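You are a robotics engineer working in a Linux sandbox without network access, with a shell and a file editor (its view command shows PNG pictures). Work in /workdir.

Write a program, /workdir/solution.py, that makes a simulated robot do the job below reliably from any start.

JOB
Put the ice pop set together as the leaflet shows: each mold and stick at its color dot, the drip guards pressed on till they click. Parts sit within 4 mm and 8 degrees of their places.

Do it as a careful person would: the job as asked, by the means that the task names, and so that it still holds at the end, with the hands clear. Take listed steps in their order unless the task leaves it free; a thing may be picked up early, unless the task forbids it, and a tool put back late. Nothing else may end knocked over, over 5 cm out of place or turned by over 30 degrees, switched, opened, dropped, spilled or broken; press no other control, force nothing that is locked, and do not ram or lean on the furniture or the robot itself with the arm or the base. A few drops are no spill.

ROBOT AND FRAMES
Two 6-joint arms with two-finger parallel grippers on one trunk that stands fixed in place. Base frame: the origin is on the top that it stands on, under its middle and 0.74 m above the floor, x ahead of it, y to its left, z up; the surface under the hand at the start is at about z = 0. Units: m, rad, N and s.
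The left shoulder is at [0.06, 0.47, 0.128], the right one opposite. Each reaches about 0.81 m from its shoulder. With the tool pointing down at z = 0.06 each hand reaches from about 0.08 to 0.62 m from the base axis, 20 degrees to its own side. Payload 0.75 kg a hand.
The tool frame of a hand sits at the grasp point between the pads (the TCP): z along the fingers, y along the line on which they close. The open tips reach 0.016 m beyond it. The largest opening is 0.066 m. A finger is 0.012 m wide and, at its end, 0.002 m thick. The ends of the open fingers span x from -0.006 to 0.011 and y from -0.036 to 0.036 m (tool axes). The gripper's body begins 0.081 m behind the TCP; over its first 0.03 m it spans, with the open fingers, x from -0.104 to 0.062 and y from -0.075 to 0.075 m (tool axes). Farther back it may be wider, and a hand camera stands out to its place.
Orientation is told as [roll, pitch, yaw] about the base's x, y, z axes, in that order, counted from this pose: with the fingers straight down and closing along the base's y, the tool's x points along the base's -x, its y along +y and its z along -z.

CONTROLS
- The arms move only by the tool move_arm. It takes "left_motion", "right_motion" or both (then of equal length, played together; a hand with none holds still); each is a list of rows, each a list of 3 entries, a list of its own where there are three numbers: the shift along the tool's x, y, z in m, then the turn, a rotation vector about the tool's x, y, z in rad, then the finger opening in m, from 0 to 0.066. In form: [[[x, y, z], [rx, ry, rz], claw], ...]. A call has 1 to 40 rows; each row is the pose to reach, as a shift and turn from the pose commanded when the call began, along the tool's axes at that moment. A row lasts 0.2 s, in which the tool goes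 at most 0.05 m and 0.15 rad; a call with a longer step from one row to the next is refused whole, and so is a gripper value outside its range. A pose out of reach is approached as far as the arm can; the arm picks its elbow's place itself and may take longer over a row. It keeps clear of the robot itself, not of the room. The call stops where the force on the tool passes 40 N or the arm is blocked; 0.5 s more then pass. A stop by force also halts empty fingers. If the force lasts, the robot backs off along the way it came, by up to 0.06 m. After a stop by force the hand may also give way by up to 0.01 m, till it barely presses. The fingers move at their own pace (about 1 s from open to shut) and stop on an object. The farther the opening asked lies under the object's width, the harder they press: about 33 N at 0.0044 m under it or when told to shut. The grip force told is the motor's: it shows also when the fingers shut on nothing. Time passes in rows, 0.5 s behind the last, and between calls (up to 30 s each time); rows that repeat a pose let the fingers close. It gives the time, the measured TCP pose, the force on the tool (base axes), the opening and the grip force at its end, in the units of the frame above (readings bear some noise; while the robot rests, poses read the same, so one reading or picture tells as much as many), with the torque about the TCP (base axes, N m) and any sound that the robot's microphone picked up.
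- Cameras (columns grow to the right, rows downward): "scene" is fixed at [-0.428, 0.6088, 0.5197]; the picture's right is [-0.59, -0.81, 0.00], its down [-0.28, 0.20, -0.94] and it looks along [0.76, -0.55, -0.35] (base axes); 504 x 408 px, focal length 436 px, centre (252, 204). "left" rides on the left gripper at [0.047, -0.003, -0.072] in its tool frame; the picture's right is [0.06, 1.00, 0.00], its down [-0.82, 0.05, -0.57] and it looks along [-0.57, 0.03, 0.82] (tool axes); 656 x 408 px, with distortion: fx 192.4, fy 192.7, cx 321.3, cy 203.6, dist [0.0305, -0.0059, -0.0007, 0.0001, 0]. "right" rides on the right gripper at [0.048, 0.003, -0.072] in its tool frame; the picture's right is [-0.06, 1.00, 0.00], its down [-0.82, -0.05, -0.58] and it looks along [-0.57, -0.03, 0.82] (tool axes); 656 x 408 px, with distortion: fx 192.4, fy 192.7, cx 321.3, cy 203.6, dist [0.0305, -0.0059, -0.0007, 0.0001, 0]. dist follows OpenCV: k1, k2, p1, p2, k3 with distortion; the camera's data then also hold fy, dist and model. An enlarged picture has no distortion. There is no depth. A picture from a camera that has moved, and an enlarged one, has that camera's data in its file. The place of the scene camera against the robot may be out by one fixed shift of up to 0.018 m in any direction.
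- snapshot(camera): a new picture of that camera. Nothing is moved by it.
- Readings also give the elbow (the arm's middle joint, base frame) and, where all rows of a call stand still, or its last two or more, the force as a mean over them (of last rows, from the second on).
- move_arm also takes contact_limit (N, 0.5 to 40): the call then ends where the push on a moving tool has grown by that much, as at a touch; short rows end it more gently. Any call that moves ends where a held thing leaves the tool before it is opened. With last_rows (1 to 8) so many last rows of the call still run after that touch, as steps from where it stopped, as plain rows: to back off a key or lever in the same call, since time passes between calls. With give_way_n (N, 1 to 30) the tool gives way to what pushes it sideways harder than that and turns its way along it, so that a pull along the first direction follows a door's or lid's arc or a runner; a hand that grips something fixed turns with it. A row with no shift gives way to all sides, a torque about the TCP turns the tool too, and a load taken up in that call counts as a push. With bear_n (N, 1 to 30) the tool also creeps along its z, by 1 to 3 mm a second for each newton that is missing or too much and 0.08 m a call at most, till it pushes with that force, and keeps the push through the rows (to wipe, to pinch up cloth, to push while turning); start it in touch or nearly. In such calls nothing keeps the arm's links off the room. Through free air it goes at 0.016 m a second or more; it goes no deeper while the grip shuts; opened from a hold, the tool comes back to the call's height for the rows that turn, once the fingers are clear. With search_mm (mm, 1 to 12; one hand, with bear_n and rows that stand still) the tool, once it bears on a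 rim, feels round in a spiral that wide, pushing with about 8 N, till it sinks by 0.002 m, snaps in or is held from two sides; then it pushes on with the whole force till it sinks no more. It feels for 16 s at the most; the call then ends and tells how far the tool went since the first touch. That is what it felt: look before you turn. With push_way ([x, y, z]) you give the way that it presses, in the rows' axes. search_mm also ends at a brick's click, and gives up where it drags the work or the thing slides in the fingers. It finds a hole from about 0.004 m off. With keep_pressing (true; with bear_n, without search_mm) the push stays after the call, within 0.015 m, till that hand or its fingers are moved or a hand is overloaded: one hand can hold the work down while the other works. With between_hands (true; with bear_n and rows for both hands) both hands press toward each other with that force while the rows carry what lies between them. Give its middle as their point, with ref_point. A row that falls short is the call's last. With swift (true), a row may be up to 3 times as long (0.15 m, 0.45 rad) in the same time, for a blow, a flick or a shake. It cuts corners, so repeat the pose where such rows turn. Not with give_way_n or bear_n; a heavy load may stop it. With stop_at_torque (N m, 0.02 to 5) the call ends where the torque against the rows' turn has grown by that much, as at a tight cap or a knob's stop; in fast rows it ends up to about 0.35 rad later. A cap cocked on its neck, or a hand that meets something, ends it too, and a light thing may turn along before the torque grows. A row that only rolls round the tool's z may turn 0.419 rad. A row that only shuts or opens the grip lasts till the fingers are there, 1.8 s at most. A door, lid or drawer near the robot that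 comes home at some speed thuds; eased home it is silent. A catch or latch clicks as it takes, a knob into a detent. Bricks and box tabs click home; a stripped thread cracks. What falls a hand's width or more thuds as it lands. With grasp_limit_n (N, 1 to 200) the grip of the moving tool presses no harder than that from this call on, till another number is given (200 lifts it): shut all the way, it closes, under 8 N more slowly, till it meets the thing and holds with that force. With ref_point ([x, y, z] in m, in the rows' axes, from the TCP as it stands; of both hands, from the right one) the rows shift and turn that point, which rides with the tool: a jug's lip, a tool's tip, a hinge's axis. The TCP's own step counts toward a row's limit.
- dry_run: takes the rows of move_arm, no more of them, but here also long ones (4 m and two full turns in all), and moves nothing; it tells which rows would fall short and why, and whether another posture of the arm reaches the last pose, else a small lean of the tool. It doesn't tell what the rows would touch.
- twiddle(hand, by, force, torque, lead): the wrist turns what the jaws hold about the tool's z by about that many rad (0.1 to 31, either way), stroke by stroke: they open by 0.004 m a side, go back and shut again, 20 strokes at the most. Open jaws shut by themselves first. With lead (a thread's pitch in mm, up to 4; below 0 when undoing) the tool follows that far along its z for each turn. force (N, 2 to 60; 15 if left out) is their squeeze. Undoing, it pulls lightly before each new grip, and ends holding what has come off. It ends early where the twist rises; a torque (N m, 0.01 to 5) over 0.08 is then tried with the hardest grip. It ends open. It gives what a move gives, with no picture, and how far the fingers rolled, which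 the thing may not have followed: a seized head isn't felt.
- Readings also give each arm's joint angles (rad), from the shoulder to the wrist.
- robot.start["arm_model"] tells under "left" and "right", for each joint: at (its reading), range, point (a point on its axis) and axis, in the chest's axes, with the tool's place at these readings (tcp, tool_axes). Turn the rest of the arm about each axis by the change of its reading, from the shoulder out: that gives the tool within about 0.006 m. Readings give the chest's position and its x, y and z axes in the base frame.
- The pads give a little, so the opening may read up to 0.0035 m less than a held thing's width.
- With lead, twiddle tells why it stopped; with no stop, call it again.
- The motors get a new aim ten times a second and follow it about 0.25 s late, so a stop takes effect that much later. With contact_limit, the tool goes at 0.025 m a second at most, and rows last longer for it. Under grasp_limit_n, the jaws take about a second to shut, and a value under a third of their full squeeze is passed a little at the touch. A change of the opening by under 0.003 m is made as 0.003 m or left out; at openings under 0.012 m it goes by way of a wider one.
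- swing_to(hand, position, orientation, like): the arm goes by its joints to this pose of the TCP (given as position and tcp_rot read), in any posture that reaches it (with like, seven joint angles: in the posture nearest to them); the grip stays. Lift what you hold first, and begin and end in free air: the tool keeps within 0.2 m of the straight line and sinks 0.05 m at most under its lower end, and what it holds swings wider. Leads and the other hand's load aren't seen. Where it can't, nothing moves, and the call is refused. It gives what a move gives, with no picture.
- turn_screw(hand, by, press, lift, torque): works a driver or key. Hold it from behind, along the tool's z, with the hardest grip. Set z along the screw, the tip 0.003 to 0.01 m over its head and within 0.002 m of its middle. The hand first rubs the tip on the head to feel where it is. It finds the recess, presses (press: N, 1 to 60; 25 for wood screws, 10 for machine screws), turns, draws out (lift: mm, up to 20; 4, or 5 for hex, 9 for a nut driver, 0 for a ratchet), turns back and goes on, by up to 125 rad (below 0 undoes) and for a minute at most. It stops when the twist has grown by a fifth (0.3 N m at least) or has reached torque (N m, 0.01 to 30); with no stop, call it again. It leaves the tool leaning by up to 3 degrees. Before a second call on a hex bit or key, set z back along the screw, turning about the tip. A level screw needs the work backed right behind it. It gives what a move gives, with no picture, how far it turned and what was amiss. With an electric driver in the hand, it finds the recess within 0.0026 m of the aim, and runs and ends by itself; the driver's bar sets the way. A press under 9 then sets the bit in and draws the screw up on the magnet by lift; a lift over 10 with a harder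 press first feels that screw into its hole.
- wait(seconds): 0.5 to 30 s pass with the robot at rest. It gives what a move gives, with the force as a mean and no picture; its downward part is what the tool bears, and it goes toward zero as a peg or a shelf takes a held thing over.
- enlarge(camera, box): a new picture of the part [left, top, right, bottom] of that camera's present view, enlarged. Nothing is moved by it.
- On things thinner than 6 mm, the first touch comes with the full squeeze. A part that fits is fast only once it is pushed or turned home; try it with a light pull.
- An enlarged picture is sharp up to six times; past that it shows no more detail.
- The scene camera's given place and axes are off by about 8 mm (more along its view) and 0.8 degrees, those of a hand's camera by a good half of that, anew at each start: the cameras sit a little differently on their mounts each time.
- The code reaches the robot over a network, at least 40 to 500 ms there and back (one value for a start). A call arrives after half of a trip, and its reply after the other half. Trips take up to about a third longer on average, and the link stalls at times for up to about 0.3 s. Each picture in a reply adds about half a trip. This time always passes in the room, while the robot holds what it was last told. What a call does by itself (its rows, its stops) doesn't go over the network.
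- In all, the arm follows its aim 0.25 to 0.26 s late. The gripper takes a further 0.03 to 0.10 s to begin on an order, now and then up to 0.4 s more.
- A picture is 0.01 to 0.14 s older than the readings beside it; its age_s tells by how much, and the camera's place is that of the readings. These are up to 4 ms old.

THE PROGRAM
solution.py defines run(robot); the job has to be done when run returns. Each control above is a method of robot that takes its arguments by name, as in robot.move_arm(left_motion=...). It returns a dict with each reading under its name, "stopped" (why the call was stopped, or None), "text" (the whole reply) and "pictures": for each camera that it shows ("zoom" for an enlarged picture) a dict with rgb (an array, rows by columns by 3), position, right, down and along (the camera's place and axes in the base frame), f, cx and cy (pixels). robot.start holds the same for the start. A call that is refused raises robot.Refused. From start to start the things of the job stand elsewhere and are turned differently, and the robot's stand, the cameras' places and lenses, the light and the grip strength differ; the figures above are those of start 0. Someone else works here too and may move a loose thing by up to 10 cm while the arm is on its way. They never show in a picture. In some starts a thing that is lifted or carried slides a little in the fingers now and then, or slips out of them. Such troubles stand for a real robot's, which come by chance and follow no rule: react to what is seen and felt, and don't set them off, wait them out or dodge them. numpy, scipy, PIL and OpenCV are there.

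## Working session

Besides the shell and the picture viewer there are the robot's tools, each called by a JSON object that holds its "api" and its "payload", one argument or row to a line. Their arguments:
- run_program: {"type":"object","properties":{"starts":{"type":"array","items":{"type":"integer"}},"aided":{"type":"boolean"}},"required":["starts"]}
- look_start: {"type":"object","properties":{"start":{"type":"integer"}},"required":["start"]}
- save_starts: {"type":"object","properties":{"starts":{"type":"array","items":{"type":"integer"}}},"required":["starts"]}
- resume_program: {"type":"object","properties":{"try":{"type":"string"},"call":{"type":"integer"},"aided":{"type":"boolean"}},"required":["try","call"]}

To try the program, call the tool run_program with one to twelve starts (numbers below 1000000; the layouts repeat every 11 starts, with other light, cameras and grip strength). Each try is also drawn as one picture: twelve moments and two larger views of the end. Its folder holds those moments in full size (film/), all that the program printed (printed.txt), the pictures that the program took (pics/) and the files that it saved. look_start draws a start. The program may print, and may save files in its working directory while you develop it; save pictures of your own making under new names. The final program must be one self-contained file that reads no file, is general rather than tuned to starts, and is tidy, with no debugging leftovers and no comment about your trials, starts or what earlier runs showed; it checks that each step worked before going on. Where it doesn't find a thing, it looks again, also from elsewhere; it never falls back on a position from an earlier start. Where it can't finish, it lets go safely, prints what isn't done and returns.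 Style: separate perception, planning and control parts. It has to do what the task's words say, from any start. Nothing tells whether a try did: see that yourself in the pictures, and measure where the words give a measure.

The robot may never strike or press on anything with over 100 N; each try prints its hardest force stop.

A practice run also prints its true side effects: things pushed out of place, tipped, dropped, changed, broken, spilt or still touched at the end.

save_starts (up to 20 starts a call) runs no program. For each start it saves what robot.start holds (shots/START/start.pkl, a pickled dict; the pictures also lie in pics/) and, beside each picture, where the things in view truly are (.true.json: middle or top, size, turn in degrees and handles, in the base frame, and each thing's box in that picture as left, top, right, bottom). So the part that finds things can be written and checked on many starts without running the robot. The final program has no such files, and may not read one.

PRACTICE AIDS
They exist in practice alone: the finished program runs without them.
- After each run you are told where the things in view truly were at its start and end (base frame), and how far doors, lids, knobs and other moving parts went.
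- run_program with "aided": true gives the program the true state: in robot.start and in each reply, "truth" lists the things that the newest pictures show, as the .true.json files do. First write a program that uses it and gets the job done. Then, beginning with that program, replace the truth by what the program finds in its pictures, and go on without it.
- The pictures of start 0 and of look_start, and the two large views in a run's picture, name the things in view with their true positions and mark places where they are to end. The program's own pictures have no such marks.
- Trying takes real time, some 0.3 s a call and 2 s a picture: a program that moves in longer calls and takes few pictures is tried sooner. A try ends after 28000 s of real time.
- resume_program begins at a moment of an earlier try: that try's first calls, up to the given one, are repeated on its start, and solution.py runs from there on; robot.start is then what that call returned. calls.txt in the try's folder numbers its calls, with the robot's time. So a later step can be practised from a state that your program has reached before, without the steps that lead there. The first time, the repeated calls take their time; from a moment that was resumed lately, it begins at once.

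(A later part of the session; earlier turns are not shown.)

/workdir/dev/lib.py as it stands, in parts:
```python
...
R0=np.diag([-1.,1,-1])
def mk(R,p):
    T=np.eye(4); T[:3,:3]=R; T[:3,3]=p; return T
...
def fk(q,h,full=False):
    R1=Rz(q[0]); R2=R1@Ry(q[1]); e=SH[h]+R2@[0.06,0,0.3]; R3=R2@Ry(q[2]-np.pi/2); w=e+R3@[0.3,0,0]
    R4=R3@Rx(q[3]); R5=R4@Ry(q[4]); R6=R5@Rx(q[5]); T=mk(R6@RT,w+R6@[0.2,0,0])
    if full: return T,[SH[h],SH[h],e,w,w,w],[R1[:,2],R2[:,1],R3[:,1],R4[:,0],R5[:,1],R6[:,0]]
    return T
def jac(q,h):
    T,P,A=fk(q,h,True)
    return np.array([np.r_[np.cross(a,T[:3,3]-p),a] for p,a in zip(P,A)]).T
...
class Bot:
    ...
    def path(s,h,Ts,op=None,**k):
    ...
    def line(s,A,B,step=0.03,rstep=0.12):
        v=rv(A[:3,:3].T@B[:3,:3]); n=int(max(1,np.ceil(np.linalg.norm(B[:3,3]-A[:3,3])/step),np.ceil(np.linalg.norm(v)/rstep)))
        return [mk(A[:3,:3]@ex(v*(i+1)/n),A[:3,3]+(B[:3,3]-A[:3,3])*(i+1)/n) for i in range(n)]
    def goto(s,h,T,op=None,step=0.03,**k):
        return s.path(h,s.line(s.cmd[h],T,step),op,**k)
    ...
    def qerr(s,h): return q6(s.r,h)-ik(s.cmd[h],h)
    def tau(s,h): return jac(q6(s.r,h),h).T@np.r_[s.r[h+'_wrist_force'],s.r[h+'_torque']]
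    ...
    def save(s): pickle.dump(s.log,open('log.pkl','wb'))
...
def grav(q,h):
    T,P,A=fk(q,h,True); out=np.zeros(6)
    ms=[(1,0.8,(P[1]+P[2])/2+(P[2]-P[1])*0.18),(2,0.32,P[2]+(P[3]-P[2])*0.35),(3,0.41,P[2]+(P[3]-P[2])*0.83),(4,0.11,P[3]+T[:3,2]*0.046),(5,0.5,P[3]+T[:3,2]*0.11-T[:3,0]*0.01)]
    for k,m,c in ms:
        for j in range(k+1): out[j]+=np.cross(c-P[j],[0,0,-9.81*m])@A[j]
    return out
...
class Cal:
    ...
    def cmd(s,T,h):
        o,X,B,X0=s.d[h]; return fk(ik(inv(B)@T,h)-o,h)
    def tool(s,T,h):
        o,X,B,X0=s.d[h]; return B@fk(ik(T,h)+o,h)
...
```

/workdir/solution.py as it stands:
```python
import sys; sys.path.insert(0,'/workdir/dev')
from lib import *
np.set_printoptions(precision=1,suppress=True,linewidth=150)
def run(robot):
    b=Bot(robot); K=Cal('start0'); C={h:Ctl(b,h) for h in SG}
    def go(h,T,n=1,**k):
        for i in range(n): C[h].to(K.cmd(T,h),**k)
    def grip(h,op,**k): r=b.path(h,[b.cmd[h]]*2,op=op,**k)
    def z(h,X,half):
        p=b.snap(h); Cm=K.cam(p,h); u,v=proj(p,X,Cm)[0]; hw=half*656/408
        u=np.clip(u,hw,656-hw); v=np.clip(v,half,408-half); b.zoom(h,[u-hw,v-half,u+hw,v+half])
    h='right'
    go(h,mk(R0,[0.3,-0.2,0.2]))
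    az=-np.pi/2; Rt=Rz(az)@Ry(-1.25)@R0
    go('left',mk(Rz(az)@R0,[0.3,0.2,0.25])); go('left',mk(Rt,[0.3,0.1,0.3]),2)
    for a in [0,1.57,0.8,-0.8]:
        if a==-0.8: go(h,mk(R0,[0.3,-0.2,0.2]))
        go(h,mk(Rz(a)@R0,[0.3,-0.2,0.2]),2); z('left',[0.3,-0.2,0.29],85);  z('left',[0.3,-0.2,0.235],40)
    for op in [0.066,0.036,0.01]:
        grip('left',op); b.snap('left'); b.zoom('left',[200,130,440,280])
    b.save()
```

```bash
mkdir -p /workdir/src && cd /workdir && cat > src/a_geometry.py <<'E'
"""Puts the ice pop set together: molds into the stand, drip guards pressed on, sticks through the guards.

The file runs from the general to the particular: geometry, models, perception, planning, control, and the job.
Poses are 4 x 4 matrices in the base frame; most functions take stacks of them as well.
"""
import itertools
from dataclasses import dataclass, field

import cv2
import numpy as np
from scipy import ndimage
from scipy.spatial import ConvexHull
from scipy.spatial.transform import Rotation

# ---------------------------------------------------------------------------------------------------------------------
# Geometry
# ---------------------------------------------------------------------------------------------------------------------

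X, Y, Z = 0, 1, 2
MM = 0.001
DEG = np.pi / 180


def make_pose(rotation, position):
    rotation, position = np.asarray(rotation, float), np.asarray(position, float)
    pose = np.zeros(np.broadcast_shapes(rotation.shape[:-2], position.shape[:-1]) + (4, 4))
    pose[..., :3, :3], pose[..., :3, 3], pose[..., 3, 3] = rotation, position, 1
    return pose


def shift(x=0.0, y=0.0, z=0.0):
    return make_pose(np.eye(3), np.stack(np.broadcast_arrays(x, y, z), -1))


def turn(axis, angle):
    i, j = (axis + 1) % 3, (axis + 2) % 3
    pose = np.zeros(np.shape(angle) + (4, 4))
    pose[..., axis, axis] = pose[..., 3, 3] = 1
    pose[..., i, i] = pose[..., j, j] = np.cos(angle)
    pose[..., j, i], pose[..., i, j] = np.sin(angle), -np.sin(angle)
    return pose


def invert(pose):
    back = np.swapaxes(pose[..., :3, :3], -1, -2)
    return make_pose(back, -(back @ pose[..., :3, 3:])[..., 0])


def place_points(pose, points):
    return points @ np.swapaxes(pose[..., :3, :3], -1, -2) + pose[..., None, :3, 3]


def from_twist(twist):
    """The pose of a shift (first three numbers) and a rotation vector (last three)."""
    twist = np.asarray(twist, float)
    rotation = Rotation.from_rotvec(twist[..., 3:].reshape(-1, 3)).as_matrix()
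    return make_pose(rotation.reshape(twist.shape[:-1] + (3, 3)), twist[..., :3])


def to_twist(pose):
    vector = Rotation.from_matrix(pose[..., :3, :3].reshape(-1, 3, 3)).as_rotvec()
    return np.concatenate([pose[..., :3, 3], vector.reshape(pose.shape[:-2] + (3,))], -1)


def blend(start, end, shares):
    """Poses on the straight way from one pose to another."""
    twist = to_twist(invert(start) @ end)
    return start[..., None, :, :] @ from_twist(np.asarray(shares)[:, None] * twist[..., None, :])


def length(vectors):
    return np.linalg.norm(vectors, axis=-1)


def unit(vectors):
    return vectors / (length(vectors)[..., None] + 1e-12)


def apart(first, second):
    """Distance and angle between two poses."""
    twist = to_twist(invert(first) @ second)
    return length(twist[..., :3]), length(twist[..., 3:])


def combinations(*axes):
    """Flat arrays that run through every combination of the given values."""
    return [values.ravel() for values in np.meshgrid(*axes, indexing="ij")]


def rounded_outline(half_x, half_y, radius, z, facets=4):
    """Corners of a rounded rectangle, counterclockwise."""
    corners = []
    for quarter, (sx, sy) in enumerate([(1, 1), (-1, 1), (-1, -1), (1, -1)]):
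        for angle in (quarter + np.linspace(0, 1, facets + 1)) * np.pi / 2:
            corners.append([sx * (half_x - radius) + radius * np.cos(angle),
                            sy * (half_y - radius) + radius * np.sin(angle), z])
    return np.array(corners)


@dataclass
class Block:
    """An obstacle: a box whose edges along its z are rounded."""
    pose: np.ndarray
    half: tuple
    radius: float = 0.0

    def distance(self, points):
        beyond = np.abs((points - self.pose[:3, 3]) @ self.pose[:3, :3]) - self.half
        x, y, z = beyond[:, X] + self.radius, beyond[:, Y] + self.radius, beyond[:, Z]
        side = np.hypot(np.maximum(x, 0), np.maximum(y, 0)) + np.minimum(np.maximum(x, y), 0) - self.radius
        return np.hypot(np.maximum(side, 0), np.maximum(z, 0)) + np.minimum(np.maximum(side, z), 0)

    @staticmethod
    def rod(start, end, radius):
        start, end = np.asarray(start, float), np.asarray(end, float)
        rotation = Rotation.align_vectors([end - start], [[0, 0, 1]])[0].as_matrix()
        return Block(make_pose(rotation, (start + end) / 2), (radius, radius, length(end - start) / 2), radius)
E
cat > src/b_robot.py <<'E'
# ---------------------------------------------------------------------------------------------------------------------
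# Models: the robot
# ---------------------------------------------------------------------------------------------------------------------

SIDES = ("left", "right")
SHOULDER = {"left": np.array([0.06, 0.47, 0.128]), "right": np.array([0.06, -0.47, 0.128])}
JOINT_SIGNS = {"left": np.array([-1, 1, 1, -1, 1, -1]), "right": np.ones(6)}
JOINT_AXES = (Z, Y, Y, X, Y, X)
JOINT_LOW = np.array([-2.9, -1.72, 0.45, -1.9, 0.3, -2.97])
JOINT_HIGH = np.array([2.9, 1.17, 2.9, 1.9, 2.14, 2.97])
UPPER_ARM, FOREARM, HAND = (0.06, 0.0, 0.3), 0.3, 0.2
POINTING_DOWN = turn(Y, np.pi)
WIDEST = 0.066

# Cross sections of a finger from its tip back: z, least and greatest x, inner and outer face beyond the jaw's line.
FINGER_SECTIONS = MM * np.array([(16, -3, 10, 0, 2), (0, -9, 15, 1.5, 10), (-20, -17, 21, 4, 21),
                                 (-45, -27, 29, 7, 30), (-75, -19, 20, 8, 30)])
# The rest of the hand as boxes (x from, to, y from, to, z from, to): rail, camera, motor, bracket, wrist.
HAND_BOXES = MM * np.array([(-22, 22, -77, 77, -99, -76), (25, 62, -16, 16, -95, -70), (-40, 28, -30, 30, -135, -95),
                            (-118, -40, -26, 26, -138, -95), (-32, 32, -38, 38, -222, -135)])
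FIXED_BLOCKS = [Block.rod((0, 0, 0), (0, 0, 0.046), 0.049), Block.rod((0, 0, 0), (0, 0, 0.1), 0.041),
                Block.rod((0, 0, 0.09), (-0.26, 0, 0.8), 0.024)]
for _x, _y, _z in SHOULDER.values():
    FIXED_BLOCKS += [Block.rod((_x, _y, 0), (_x, _y, 0.02), 0.108), Block.rod((_x, _y, 0), (_x, _y, 0.17), 0.078),
                     Block(shift(_x - 0.14, _y, 0.03), (0.07, 0.06, 0.03))]


def link_poses(side, joints):
    """The poses of the six joints and, last, of the tool."""
    joints = np.asarray(joints, float) - [0, 0, np.pi / 2, 0, 0, 0]
    steps = [shift(*SHOULDER[side]), np.eye(4), shift(*UPPER_ARM), shift(FOREARM), np.eye(4), np.eye(4)]
    poses = [np.eye(4)]
    for index, (step, axis) in enumerate(zip(steps, JOINT_AXES)):
        poses.append(poses[-1] @ step @ turn(axis, joints[..., index]))
    return poses[1:] + [poses[-1] @ shift(HAND) @ turn(Y, np.pi / 2)]


def tool_pose(side, joints):
    return link_poses(side, joints)[-1]


def solve_joints(side, pose):
    """The elbow-up joint angles for a tool pose; not a number where it is out of reach."""
    wrist = pose[..., :3, 3] - HAND * pose[..., :3, Z] - SHOULDER[side]
    upper, reach = length(UPPER_ARM), length(wrist)
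    with np.errstate(invalid="ignore"):
        at_shoulder = np.arccos((upper ** 2 + reach ** 2 - FOREARM ** 2) / (2 * upper * reach))
        at_elbow = np.arccos((upper ** 2 + FOREARM ** 2 - reach ** 2) / (2 * upper * FOREARM))
    waist = np.arctan2(wrist[..., Y], wrist[..., X])
    upper_rise = np.arctan2(wrist[..., Z], length(wrist[..., :2])) + at_shoulder
    forearm_dip = np.pi - at_elbow - upper_rise
    shoulder = np.arctan2(UPPER_ARM[Z], UPPER_ARM[X]) - upper_rise
    rest = invert(turn(Z, waist) @ turn(Y, forearm_dip)) @ pose @ turn(Y, -np.pi / 2)
    return np.stack([waist, shoulder, forearm_dip + np.pi / 2 - shoulder, np.arctan2(rest[..., 1, 0], -rest[..., 2, 0]),
                     np.arccos(np.clip(rest[..., 0, 0], -1, 1)), np.arctan2(rest[..., 0, 1], rest[..., 0, 2])], -1)


def joint_room(joints):
    """How far the joints are from their nearest limit; below zero where they cannot be reached."""
    return np.nan_to_num(np.minimum(joints - JOINT_LOW, JOINT_HIGH - joints).min(-1), nan=-1.0)


def jacobian(side, joints, point=None):
    """Shift of a point on the tool and turn of the tool (rows) for a turn of each joint (columns)."""
    *poses, tool = link_poses(side, joints)
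    point = tool[..., :3, 3] if point is None else point
    return np.stack([np.concatenate([np.cross(pose[..., :3, axis], point - pose[..., :3, 3]), pose[..., :3, axis]], -1)
                     for pose, axis in zip(poses, JOINT_AXES)], -1)


def gravity_load(side, joints):
    """Roughly the torque of the arm's weight on each joint."""
    poses = link_poses(side, joints)
    masses = [(1, 0.8, (0.04, 0, 0.2)), (2, 0.73, (0.19, 0, 0)), (4, 0.11, (0.046, 0, 0)), (5, 0.5, (0.11, 0, 0.01))]
    load = np.zeros(np.shape(joints))
    for link, mass, centre in masses:
        point = place_points(poses[link], np.array([centre]))[..., 0, :]
        load[..., :link + 1] -= 9.81 * mass * jacobian(side, joints, point)[..., Z, :link + 1]
    return load


def finger_corners(opening, sign, sections=FINGER_SECTIONS):
    return np.array([(x, sign * (opening / 2 + y), z) for z, *rest in sections for x in rest[:2] for y in rest[2:]])


def box_surface(box, spacing):
    axes = [np.linspace(low, high, int(np.ceil((high - low) / spacing)) + 1) for low, high in np.reshape(box, (3, 2))]
    points = np.stack(combinations(*axes), -1)
    return points[np.isclose(points[..., None], np.reshape(box, (3, 2))).any((1, 2))]


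def hand_spheres(opening):
    """Spheres (x, y, z, radius) that cover the hand with the margin that it needs."""
    spheres = []
    for z in MM * np.array([16, 12, 7, 0, -8, -17, -27, -38, -50, -62, -74]):
        low, high, inner, outer = [np.interp(-z, -FINGER_SECTIONS[:, 0], column) for column in FINGER_SECTIONS.T[1:]]
        spheres += [(x, sign * (opening / 2 + y), z, 1.2 * MM + 0.04 * (0.016 - z)) for sign in (-1, 1)
                    for x in np.linspace(low, high, 3 if z > -0.01 else 4) for y in (inner, outer)]
    spheres += [(*point, 7 * MM) for point in BODY_POINTS]
    return np.array(spheres)


BODY_POINTS = np.vstack([box_surface(box, spacing) for box, spacing in zip(HAND_BOXES, (0.023, 0.02, 0.04, 0.027, 0.045))])
E
cat > build.py <<'E'
import glob,sys
parts=[open(f).read().rstrip('\n') for f in sorted(glob.glob('/workdir/src/*.py'))]
text='\n\n\n'.join(parts)+'\n'
open('/workdir/dev/sol.py','w').write(text)
if len(sys.argv)>1 and sys.argv[1]=='final': open('/workdir/solution.py','w').write(text)
elif len(sys.argv)>1:
    extra=''.join(open(f).read()+'\n' for f in sys.argv[1:] if f!='dev')
    open('/workdir/solution.py','w').write(text+'\n\n'+extra+'\n\n'+open('/workdir/dev/record.py').read())
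print(len(text.splitlines()),'lines')
E
cat > dev/record.py <<'E'
import pickle as _pickle, time as _time, traceback as _tb
class _Recorder:
    def __init__(s,robot):
        s._r=robot; s.start=robot.start; s.Refused=robot.Refused; s.log=[('start',{},s._strip(robot.start))]; s.t0=_time.time(); s.spent=0; s.truth=robot.start.get('truth'); s.notes=[]
    def _strip(s,r):
        r=dict(r); r['pictures']={c:{k:v for k,v in p.items() if k!='rgb'} for c,p in r.get('pictures',{}).items()}; return r
    def __getattr__(s,name):
        def call(**k):
            t=_time.time()
            try: r=getattr(s._r,name)(**k)
            except s.Refused as e:
                s.log.append((name,k,str(e))); raise
            finally: s.spent+=_time.time()-t
            s.log.append((name,k,s._strip(r)))
            if r.get('truth'): s.truth=r['truth']
            return r
        return call
_run=run
def run(robot):
    global REC
    REC=rec=_Recorder(robot)
    try: _run(rec)
    finally:
        _pickle.dump(rec.log,open('log.pkl','wb'))
        if rec.notes: _pickle.dump(rec.notes,open('notes.pkl','wb'))
        print('calls',len(rec.log),'real %.0f s'%(_time.time()-rec.t0),'in calls %.0f s'%rec.spent)
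E
python build.py && cd dev && python - <<'E'
import sol as S, lib, numpy as np
q=np.array([0.5,0.3,1.2,0.3,1.4,-0.7])
print(np.abs(S.tool_pose('left',q)-lib.fk(q,'left')).max(), S.solve_joints('left',S.tool_pose('left',q)), np.abs(S.jacobian('left',q)-lib.jac(q,'left')).max())
print(S.gravity_load('left',q), lib.grav(q,'left'), len(S.hand_spheres(.05)), len(S.BODY_POINTS))
E
```

```text
222 lines
3.3306690738754696e-16 [ 0.5  0.3  1.2  0.3  1.4 -0.7] 3.3306690738754696e-16
[ 0.00000000e+00  6.00554963e+00  3.32288567e+00 -1.99386171e-01
  1.71280389e-01  3.73808533e-03] [ 0.00000000e+00  5.99137045e+00  3.29343153e+00 -1.99386171e-01
  1.71280389e-01  3.73808533e-03] 334 178
```

```bash
cd /workdir && cat > solution.py <<'E'
import sys; sys.path.insert(0,'/workdir/dev')
from lib import *
np.set_printoptions(precision=4,suppress=True,linewidth=150)
def run(robot):
    b=Bot(robot); h='left'
    def show(tag): 
        r=b.r; print(tag,r['clock'],r[h+'_position'],r[h+'_tcp_rot'],'qerr',b.qerr(h),'tau',np.round(b.tau(h),2),{k:r[k] for k in r if not k.startswith(('left_','right_','chest')) and k not in('text','truth','pictures','clock','arm_model')})
    def swing(T):
        e=Rot.from_matrix(T[:3,:3]@R0).as_euler('xyz')
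        b.call('swing_to',hand=h,position=[float(x) for x in T[:3,3]],orientation=[float(x) for x in e],like=b.r[h+'_joint angles']); b.cmd[h]=T.copy()
    def wiggle():
        T=b.cmd[h].copy()
        for dz in(0.03,-0.03):
            b.goto(h,mk(np.eye(3),[0,0,dz])@T,step=0.01); b.goto(h,T,step=0.01); show('from %+.2f'%dz)
    show('start'); wiggle()
    swing(b.cmd[h]); show('swing same'); wiggle()
    swing(mk(R0,[0.35,0.2,0.25])); show('swing'); wiggle()
    b.goto(h,mk(R0,[0.45,0.3,0.25])); b.goto(h,mk(R0,[0.65,0.3,0.25])); show('far'); print(b.r['text'])
    b.cmd[h]=pose(b.r,h); b.path(h,[b.cmd[h]]); show('hold')
    b.goto(h,mk(R0,[0.35,0.4,0.2])); show('back'); wiggle()
    swing(b.cmd[h]); show('swing same'); wiggle()
    b.goto(h,mk(R0,[0.35,0.4,0.03]),op=0.01); show('low')
    for k in range(8):
        b.goto(h,mk(R0,[0.35,0.4,0.02-0.008*k]),step=0.004); show('press %d'%k)
        if b.r['stopped']: print(b.r['text']); break
    b.path(h,[b.cmd[h]]); show('hold')
    b.goto(h,mk(R0,[0.35,0.4,0.2])); show('back'); wiggle()
    b.save()
E
```

```text
(no output)
```

{"api": "run_program", "payload": {
  "starts": [0],
  "aided": true
}}

```text
start 0: the program crashed; ended at 20 s after 16 calls; force stops 0; side effects: none; picture: runs/013_start0/film.png
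truly, at the start (base frame, m): ice pop stand middle [0.239, -0.045, 0.009], turned 107.0 degrees; ice pop mold middle [0.472, 0.3, 0.012], turned -170.0 degrees; ice pop stick middle [0.35, -0.318, 0.064], turned -90.0 degrees; ice pop mold middle [0.216, 0.189, 0.053], turned 94.0 degrees; ice pop stick middle [0.35, -0.444, 0.064], turned -90.0 degrees; ice pop mold middle [0.352, 0.158, 0.053], turned -90.0 degrees; ice pop stick middle [0.35, -0.256, 0.064], turned -90.0 degrees; ice pop mold middle [0.275, 0.279, 0.053], turned -139.0 degrees; ice pop stick middle [0.35, -0.382, 0.064], turned -90.0 degrees; drip guard middle [0.262, -0.239, 0.017], turned -179.0 degrees; drip guard middle [0.245, -0.319, 0.017], turned -90.0 degrees; drip guard middle [0.285, -0.392, 0.017], turned -124.0 degrees; drip guard middle [0.201, -0.481, 0.013], turned -109.0 degrees; stick board middle [0.295, -0.35, 0.022], turned -90.0 degrees; leaflet middle [0.554, -0.396, 0.133], turned -89.0 degrees; mold board middle [0.3, 0.2, 0.012], turned -90.0 degrees
truly, at the end (base frame, m): ice pop stand middle [0.239, -0.045, 0.009], turned 107.0 degrees; ice pop mold middle [0.472, 0.3, 0.012], turned -170.0 degrees; ice pop stick middle [0.35, -0.318, 0.064], turned -90.0 degrees; ice pop mold middle [0.216, 0.189, 0.053], turned 94.0 degrees; ice pop stick middle [0.35, -0.444, 0.064], turned -90.0 degrees; ice pop mold middle [0.352, 0.158, 0.053], turned -90.0 degrees; ice pop stick middle [0.35, -0.256, 0.064], turned -90.0 degrees; ice pop mold middle [0.275, 0.279, 0.053], turned -139.0 degrees; ice pop stick middle [0.35, -0.382, 0.064], turned -90.0 degrees; drip guard middle [0.262, -0.239, 0.017], turned -179.0 degrees; drip guard middle [0.245, -0.319, 0.017],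 turned -90.0 degrees; drip guard middle [0.285, -0.392, 0.017], turned -124.0 degrees; drip guard middle [0.201, -0.481, 0.013], turned -109.0 degrees; stick board middle [0.295, -0.35, 0.022], turned -90.0 degrees; leaflet middle [0.554, -0.396, 0.133], turned -89.0 degrees; mold board middle [0.3, 0.2, 0.012], turned -90.0 degrees
au [-0.05  1.56  2.94  0.04  0.92 -0.02] {'stopped': None, "left joints allow a turn about the tool's z of": [2.967, -2.967]}
swing same 5.5 [0.3958, 0.4709, 0.2928] [0.0, 0.017, 0.0] qerr [ 0.0002  0.0023  0.0094 -0.     -0.0032  0.0012] tau [ 0.12 -0.15  0.43  0.02  0.58  0.05] {'stopped': None}
from +0.03 7.8 [0.3997, 0.4708, 0.2889] [0.002, 0.037, 0.0] qerr [ 0.0002  0.0243 -0.0026  0.002   0.0048  0.0012] tau [ 0.31 -0.53 -3.31  0.17 -1.82 -0.02] {'stopped': None, "left joints allow a turn about the tool's z of": [2.967, -2.967]}
from -0.03 10.2 [0.3973, 0.4703, 0.286] [0.002, 0.037, -0.002] qerr [-0.0018  0.0163  0.0174  0.002  -0.0052  0.0002] tau [-0.34  1.31  2.87 -0.26  1.01  0.  ] {'stopped': None, "left joints allow a turn about the tool's z of": [2.967, -2.967]}
swing 11.8 [0.349, 0.2031, 0.2449] [0.012, 0.018, 0.002] qerr [ 0.0057  0.0045  0.0122 -0.003   0.0058  0.0047] tau [-0.19  0.94  4.14 -0.1   2.82  0.03] {'stopped': None}
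from +0.03 14.6 [0.3516, 0.199, 0.243] [0.012, 0.017, 0.002] qerr [ 0.0027  0.0215 -0.0028 -0.003   0.0038  0.0007] tau [ 0.24 -1.02 -3.1   0.1  -1.58  0.02] {'stopped': None, "left joints allow a turn about the tool's z of": [3.665, -2.269]}
from -0.03 16.9 [0.3503, 0.2002, 0.2371] [0.019, 0.026, 0.002] qerr [ 0.0027  0.0215  0.0162 -0.003  -0.0042  0.0007] tau [-0.42  1.82  2.88 -0.18  0.94  0.03] {'stopped': None, "left joints allow a turn about the tool's z of": [3.665, -2.269]}
Traceback (most recent call last):
  File "solution.py", line 18, in run
    b.goto(h,mk(R0,[0.45,0.3,0.25])); b.goto(h,mk(R0,[0.65,0.3,0.25])); show('far'); print(b.r['text'])
                                                                        ~~~~^^^^^^^
  File "solution.py", line 7, in show
    r=b.r; print(tag,r['clock'],r[h+'_position'],r[h+'_tcp_rot'],'qerr',b.qerr(h),'tau',np.round(b.tau(h),2),{k:r[k] for k in r if not k.startswith(('left_','right_','chest')) and k not in('text','truth','pictures','clock','arm_model')})
                                                                        ~~~~~~^^^
  File "/workdir/dev/lib.py", line 65, in qerr
    def qerr(s,h): return q6(s.r,h)-ik(s.cmd[h],h)
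                          ~~~~~~~~~^~~~~~~~~~~~~~~
TypeError: unsupported operand type(s) for -: 'float' and 'NoneType'
```

```bash
cd /workdir && cat runs/013_start0/printed.txt | cut -c1-200 | head -5; sed -i "s/'qerr',b.qerr(h)/'qerr',b.qerr(h) if ik(b.cmd[h],h) is not None else None/; s/show('start'); wiggle()/show('start')/; s/    swing(b.cmd\[h\]); show('swing same'); wiggle()\n    swing(mk/X/" solution.py && python - <<'E'
s=open('/workdir/solution.py').read()
s=s.replace("""    swing(b.cmd[h]); show('swing same'); wiggle()
    swing(mk(R0,[0.35,0.2,0.25])); show('swing'); wiggle()
""","").replace("and k not in(","and 'allow' not in k and k not in(")
open('/workdir/solution.py','w').write(s)
E
```

```text
start 0.0 [0.3965, 0.4706, 0.2961] [0.0, 0.01, 0.0] qerr [ 0.0002  0.0023 -0.0016 -0.      0.0018  0.0012] tau [ 0.37 -0.21  0.02  0.21  0.15  0.03] {'stopped': None}
from +0.03 2.3 [0.4001, 0.4707, 0.2925] [-0.001, 0.021, 0.0] qerr [ 0.0002  0.0193 -0.0096 -0.002   0.0038  0.0012] tau [-0.13 -0.84 -3.72 -0.06 -1.95  0.02] {'stopped': None, "left joints allow a tur
from -0.03 4.7 [0.396, 0.4706, 0.2924] [-0.002, 0.017, 0.0] qerr [ 0.0002  0.0023  0.0104 -0.002  -0.0052  0.0012] tau [-0.05  1.56  2.94  0.04  0.92 -0.02] {'stopped': None, "left joints allow a turn
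swing same 5.5 [0.3958, 0.4709, 0.2928] [0.0, 0.017, 0.0] qerr [ 0.0002  0.0023  0.0094 -0.     -0.0032  0.0012] tau [ 0.12 -0.15  0.43  0.02  0.58  0.05] {'stopped': None}
from +0.03 7.8 [0.3997, 0.4708, 0.2889] [0.002, 0.037, 0.0] qerr [ 0.0002  0.0243 -0.0026  0.002   0.0048  0.0012] tau [ 0.31 -0.53 -3.31  0.17 -1.82 -0.02] {'stopped': None, "left joints allow a turn
```

{"api": "run_program", "payload": {
  "starts": [0],
  "aided": true
}}

```text
start 0: the program ran to its end; ended at 30 s after 23 calls; force stops 1, the hardest at 50 N; side effects: none; picture: runs/014_start0/film.png
truly, at the start (base frame, m): ice pop stand middle [0.239, -0.045, 0.009], turned 107.0 degrees; ice pop mold middle [0.472, 0.3, 0.012], turned -170.0 degrees; ice pop stick middle [0.35, -0.318, 0.064], turned -90.0 degrees; ice pop mold middle [0.216, 0.189, 0.053], turned 94.0 degrees; ice pop stick middle [0.35, -0.444, 0.064], turned -90.0 degrees; ice pop mold middle [0.352, 0.158, 0.053], turned -90.0 degrees; ice pop stick middle [0.35, -0.256, 0.064], turned -90.0 degrees; ice pop mold middle [0.275, 0.279, 0.053], turned -139.0 degrees; ice pop stick middle [0.35, -0.382, 0.064], turned -90.0 degrees; drip guard middle [0.262, -0.239, 0.017], turned -179.0 degrees; drip guard middle [0.245, -0.319, 0.017], turned -90.0 degrees; drip guard middle [0.285, -0.392, 0.017], turned -124.0 degrees; drip guard middle [0.201, -0.481, 0.013], turned -109.0 degrees; stick board middle [0.295, -0.35, 0.022], turned -90.0 degrees; leaflet middle [0.554, -0.396, 0.133], turned -89.0 degrees; mold board middle [0.3, 0.2, 0.012], turned -90.0 degrees
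truly, at the end (base frame, m): ice pop stand middle [0.239, -0.045, 0.009], turned 107.0 degrees; ice pop mold middle [0.472, 0.3, 0.012], turned -170.0 degrees; ice pop stick middle [0.35, -0.318, 0.064], turned -90.0 degrees; ice pop mold middle [0.216, 0.189, 0.053], turned 94.0 degrees; ice pop stick middle [0.35, -0.444, 0.064], turned -90.0 degrees; ice pop mold middle [0.352, 0.158, 0.053], turned -90.0 degrees; ice pop stick middle [0.35, -0.256, 0.064], turned -90.0 degrees; ice pop mold middle [0.275, 0.279, 0.053], turned -139.0 degrees; ice pop stick middle [0.35, -0.382, 0.064], turned -90.0 degrees; drip guard middle [0.262, -0.239, 0.017], turned -179.0 degrees; drip guard middle [0.245, -0.319, 0.017], turned -90.0 degrees; drip guard middle [0.285, -0.392, 0.017], turned -124.0 degrees; drip guard middle [0.201, -0.481, 0.013], turned -109.0 degrees; mold board middle [0.3, 0.2, 0.012], turned -90.0 degrees; stick board middle [0.295, -0.35, 0.022], turned -90.0 degrees; leaflet middle [0.554, -0.396, 0.133], turned -89.0 degrees
tool passed its limit at 50 N (the readings are from after the stop); the commanded pose is now the measured one
press 2 22.1 [0.351, 0.4001, 0.0159] [-0.002, -0.007, -0.004] qerr [-0.0005  0.002  -0.001   0.0005 -0.0002 -0.0008] tau [ 0.13 -2.22 -1.59 -0.01  0.02 -0.07] {'stopped': 'stopped in row 2 (left hand): the force on the tool passed its limit at 50 N (the readings are from after the stop); the commanded pose is now the measured one', 'stops so far': '1, the hardest at 50 N', 'stopped in row 2 (left hand)': 'the force on the tool passed its limit at 50 N (the readings are from after the stop); the commanded pose is now the measured one'}
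clock: 22.1
left_position: [0.351, 0.4001, 0.0159]
left_tcp_rot: [-0.002, -0.007, -0.004]
left_wrist_force: [0.0, 0.2, 7.5]
left_torque: [0.02, 0.02, 0.07]
left_opening: 0.0105
left_grasp_force: 0.2
left_joint angles: [0.236, 0.072, 0.0, 2.262, 0.0, 0.801, 0.232]
left_elbow: [0.1388, 0.4508, 0.423]
right_position: [0.2706, -0.4052, 0.301]
right_tcp_rot: [0.0, 0.005, 0.002]
right_wrist_force: [-0.3, 0.5, -0.3]
right_torque: [0.03, 0.04, 0.07]
right_opening: 0.0659
right_grasp_force: 0.1
right_joint angles: [0.298, -0.424, 0.0, 1.742, 0.002, 1.829, 0.295]
right_elbow: [-0.006, -0.49, 0.426]
left joints allow a turn about the tool's z of: [3.142, -2.793]
chest position: [-0.0001, -0.0001, 0.1278]
chest axes: [[1.0, 0.0, 0.0001], [0.0, 1.0, 0.0002], [-0.0001, -0.0002, 1.0]]
stops so far: 1, the hardest at 50 N
stopped in row 2 (left hand): the force on the tool passed its limit at 50 N (the readings are from after the stop); the commanded pose is now the measured one
hold 22.9 [0.351, 0.4001, 0.016] [-0.002, -0.007, -0.004] qerr [-0.0005  0.002  -0.001   0.0005 -0.0002 -0.0008] tau [-0.   -1.69 -1.02 -0.04  0.18 -0.04] {'stopped': None, 'stops so far': '1, the hardest at 50 N'}
back 24.8 [0.3492, 0.4002, 0.189] [0.005, 0.021, 0.004] qerr [ 0.0008  0.0186  0.0183  0.     -0.0154 -0.0002] tau [ 0.16  1.38  0.99  0.08 -0.44  0.02] {'stopped': None, 'stops so far': '1, the hardest at 50 N'}
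from +0.03 27.2 [0.3511, 0.3998, 0.2007] [0.002, 0.005, 0.002] qerr [-0.0002  0.0086 -0.0097  0.      0.0066 -0.0022] tau [-0.31 -0.89 -2.95 -0.16 -1.15  0.03] {'stopped': None, 'stops so far': '1, the hardest at 50 N'}
from -0.03 29.5 [0.3475, 0.4006, 0.1938] [0.003, 0.018, 0.004] qerr [-0.0002  0.0086  0.0133  0.     -0.0034 -0.0022] tau [-0.37  1.18  2.14 -0.21  0.4  -0.04] {'stopped': None, 'stops so far': '1, the hardest at 50 N'}
```

```bash
cd /workdir && cat runs/014_start0/printed.txt | cut -c1-420
```

```text
start 0.0 [0.3965, 0.4706, 0.2961] [0.0, 0.01, 0.0] qerr [ 0.0002  0.0023 -0.0016 -0.      0.0018  0.0012] tau [ 0.37 -0.21  0.02  0.21  0.15  0.03] {'stopped': None}
far 3.5 [0.5424, 0.2986, 0.2512] [0.004, 0.002, 0.002] qerr None tau [-0.32 -1.09 -0.02 -0.18  0.97  0.03] {'stopped': None, 'left hand out of reach, approached as far as the arm can': 'row 4 (row 4: the arm is stretched; short by 0.021 m and 0.0 rad)'}
clock: 3.5
left_position: [0.5424, 0.2986, 0.2512]
left_tcp_rot: [0.004, 0.002, 0.002]
left_wrist_force: [-5.9, 1.5, 0.2]
left_torque: [-0.16, -0.2, -0.03]
left_opening: 0.0659
left_grasp_force: 0.1
left_joint angles: [0.342, 0.794, 0.0, 0.234, -0.003, 2.117, 0.342]
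left_elbow: [0.301, 0.384, 0.296]
left hand out of reach, approached as far as the arm can: row 4 (row 4: the arm is stretched; short by 0.021 m and 0.0 rad)
right_position: [0.2705, -0.4053, 0.3009]
right_tcp_rot: [0.0, 0.005, 0.002]
right_wrist_force: [-0.1, -0.2, 0.0]
right_torque: [0.06, 0.02, 0.0]
right_opening: 0.0659
right_grasp_force: 0.1
right_joint angles: [0.298, -0.424, 0.0, 1.744, 0.002, 1.829, 0.295]
right_elbow: [-0.006, -0.49, 0.426]
left joints allow a turn about the tool's z of: [3.316, -2.618]
chest position: [-0.0001, -0.0001, 0.1278]
chest axes: [[1.0, 0.0, 0.0], [0.0, 1.0, 0.0], [0.0, 0.0, 1.0]]
hold 4.3 [0.5424, 0.2986, 0.2511] [0.004, 0.002, 0.002] qerr None tau [-0.25 -0.82 -0.05 -0.1   0.67 -0.02] {'stopped': None}
back 6.7 [0.3532, 0.3999, 0.1959] [0.005, 0.012, -0.002] qerr [ 0.0008  0.0216 -0.0077  0.002  -0.0004  0.0028] tau [-0.12 -0.35 -3.53 -0.   -1.91 -0.02] {'stopped': None}
from +0.03 9.0 [0.352, 0.4011, 0.1984] [0.004, 0.005, -0.002] qerr [ 0.0028  0.0116 -0.0047  0.002  -0.0004  0.0048] tau [-0.04 -0.76 -3.11  0.06 -1.35 -0.03] {'stopped': None}
from -0.03 11.4 [0.3488, 0.4018, 0.1916] [0.006, 0.016, 0.0] qerr [ 0.0048  0.0116  0.0183  0.002  -0.0124  0.0048] tau [-0.49  1.34  2.1  -0.32  0.27 -0.05] {'stopped': None}
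swing same 12.2 [0.3479, 0.4004, 0.1922] [0.006, 0.018, -0.002] qerr [-0.0002  0.0116  0.0163  0.002  -0.0074  0.0028] tau [0.08 1.19 2.68 0.04 0.75 0.03] {'stopped': None}
from +0.03 14.7 [0.3503, 0.3997, 0.1974] [0.003, 0.009, -0.001] qerr [-0.0022  0.0096 -0.0007  0.002   0.0016  0.0008] tau [-0.17 -0.93 -2.53 -0.17 -0.79  0.  ] {'stopped': None}
from -0.03 17.0 [0.3477, 0.4004, 0.1906] [0.007, 0.023, -0.002] qerr [-0.0022  0.0136  0.0183  0.002  -0.0084  0.0008] tau [0.22 1.52 2.56 0.14 0.45 0.02] {'stopped': None}
low 18.8 [0.3509, 0.4, 0.0325] [0.0, 0.0, -0.004] qerr [ 0.0008 -0.0014 -0.0067 -0.      0.0105  0.0048] tau [-0.25 -1.47 -1.93 -0.08 -0.37  0.01] {'stopped': None}
press 0 19.9 [0.3504, 0.4004, 0.021] [0.0, 0.0, -0.004] qerr [ 0.0008  0.     -0.0036 -0.      0.003   0.0068] tau [-0.3  -1.46 -1.73 -0.11 -0.2   0.  ] {'stopped': None}
press 1 20.9 [0.3511, 0.4002, 0.0159] [0.0, -0.002, -0.004] qerr [ 0.0008 -0.0064 -0.0083 -0.      0.0132  0.0068] tau [-0.48 -4.77 -2.49 -0.13  0.89 -0.02] {'stopped': None}
STOPPED stopped in row 2 (left hand): the force on the tool passed its limit at 50 N (the readings are from after the stop); the commanded pose is now the measured one
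press 2 22.1 [0.351, 0.4001, 0.0159] [-0.002, -0.007, -0.004] qerr [-0.0005  0.002  -0.001   0.0005 -0.0002 -0.0008] tau [ 0.13 -2.22 -1.59 -0.01  0.02 -0.07] {'stopped': 'stopped in row 2 (left hand): the force on the tool passed its limit at 50 N (the readings are from after the stop); the commanded pose is now the measured one', 'stops so far': '1, the hardest at 50 N', 'stopped in row 2 (left hand)': 'the force o
clock: 22.1
left_position: [0.351, 0.4001, 0.0159]
left_tcp_rot: [-0.002, -0.007, -0.004]
left_wrist_force: [0.0, 0.2, 7.5]
left_torque: [0.02, 0.02, 0.07]
left_opening: 0.0105
left_grasp_force: 0.2
left_joint angles: [0.236, 0.072, 0.0, 2.262, 0.0, 0.801, 0.232]
left_elbow: [0.1388, 0.4508, 0.423]
right_position: [0.2706, -0.4052, 0.301]
right_tcp_rot: [0.0, 0.005, 0.002]
right_wrist_force: [-0.3, 0.5, -0.3]
right_torque: [0.03, 0.04, 0.07]
right_opening: 0.0659
right_grasp_force: 0.1
right_joint angles: [0.298, -0.424, 0.0, 1.742, 0.002, 1.829, 0.295]
right_elbow: [-0.006, -0.49, 0.426]
left joints allow a turn about the tool's z of: [3.142, -2.793]
chest position: [-0.0001, -0.0001, 0.1278]
chest axes: [[1.0, 0.0, 0.0001], [0.0, 1.0, 0.0002], [-0.0001, -0.0002, 1.0]]
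stops so far: 1, the hardest at 50 N
stopped in row 2 (left hand): the force on the tool passed its limit at 50 N (the readings are from after the stop); the commanded pose is now the measured one
hold 22.9 [0.351, 0.4001, 0.016] [-0.002, -0.007, -0.004] qerr [-0.0005  0.002  -0.001   0.0005 -0.0002 -0.0008] tau [-0.   -1.69 -1.02 -0.04  0.18 -0.04] {'stopped': None, 'stops so far': '1, the hardest at 50 N'}
back 24.8 [0.3492, 0.4002, 0.189] [0.005, 0.021, 0.004] qerr [ 0.0008  0.0186  0.0183  0.     -0.0154 -0.0002] tau [ 0.16  1.38  0.99  0.08 -0.44  0.02] {'stopped': None, 'stops so far': '1, the hardest at 50 N'}
from +0.03 27.2 [0.3511, 0.3998, 0.2007] [0.002, 0.005, 0.002] qerr [-0.0002  0.0086 -0.0097  0.      0.0066 -0.0022] tau [-0.31 -0.89 -2.95 -0.16 -1.15  0.03] {'stopped': None, 'stops so far': '1, the hardest at 50 N'}
from -0.03 29.5 [0.3475, 0.4006, 0.1938] [0.003, 0.018, 0.004] qerr [-0.0002  0.0086  0.0133  0.     -0.0034 -0.0022] tau [-0.37  1.18  2.14 -0.21  0.4  -0.04] {'stopped': None, 'stops so far': '1, the hardest at 50 N'}
```

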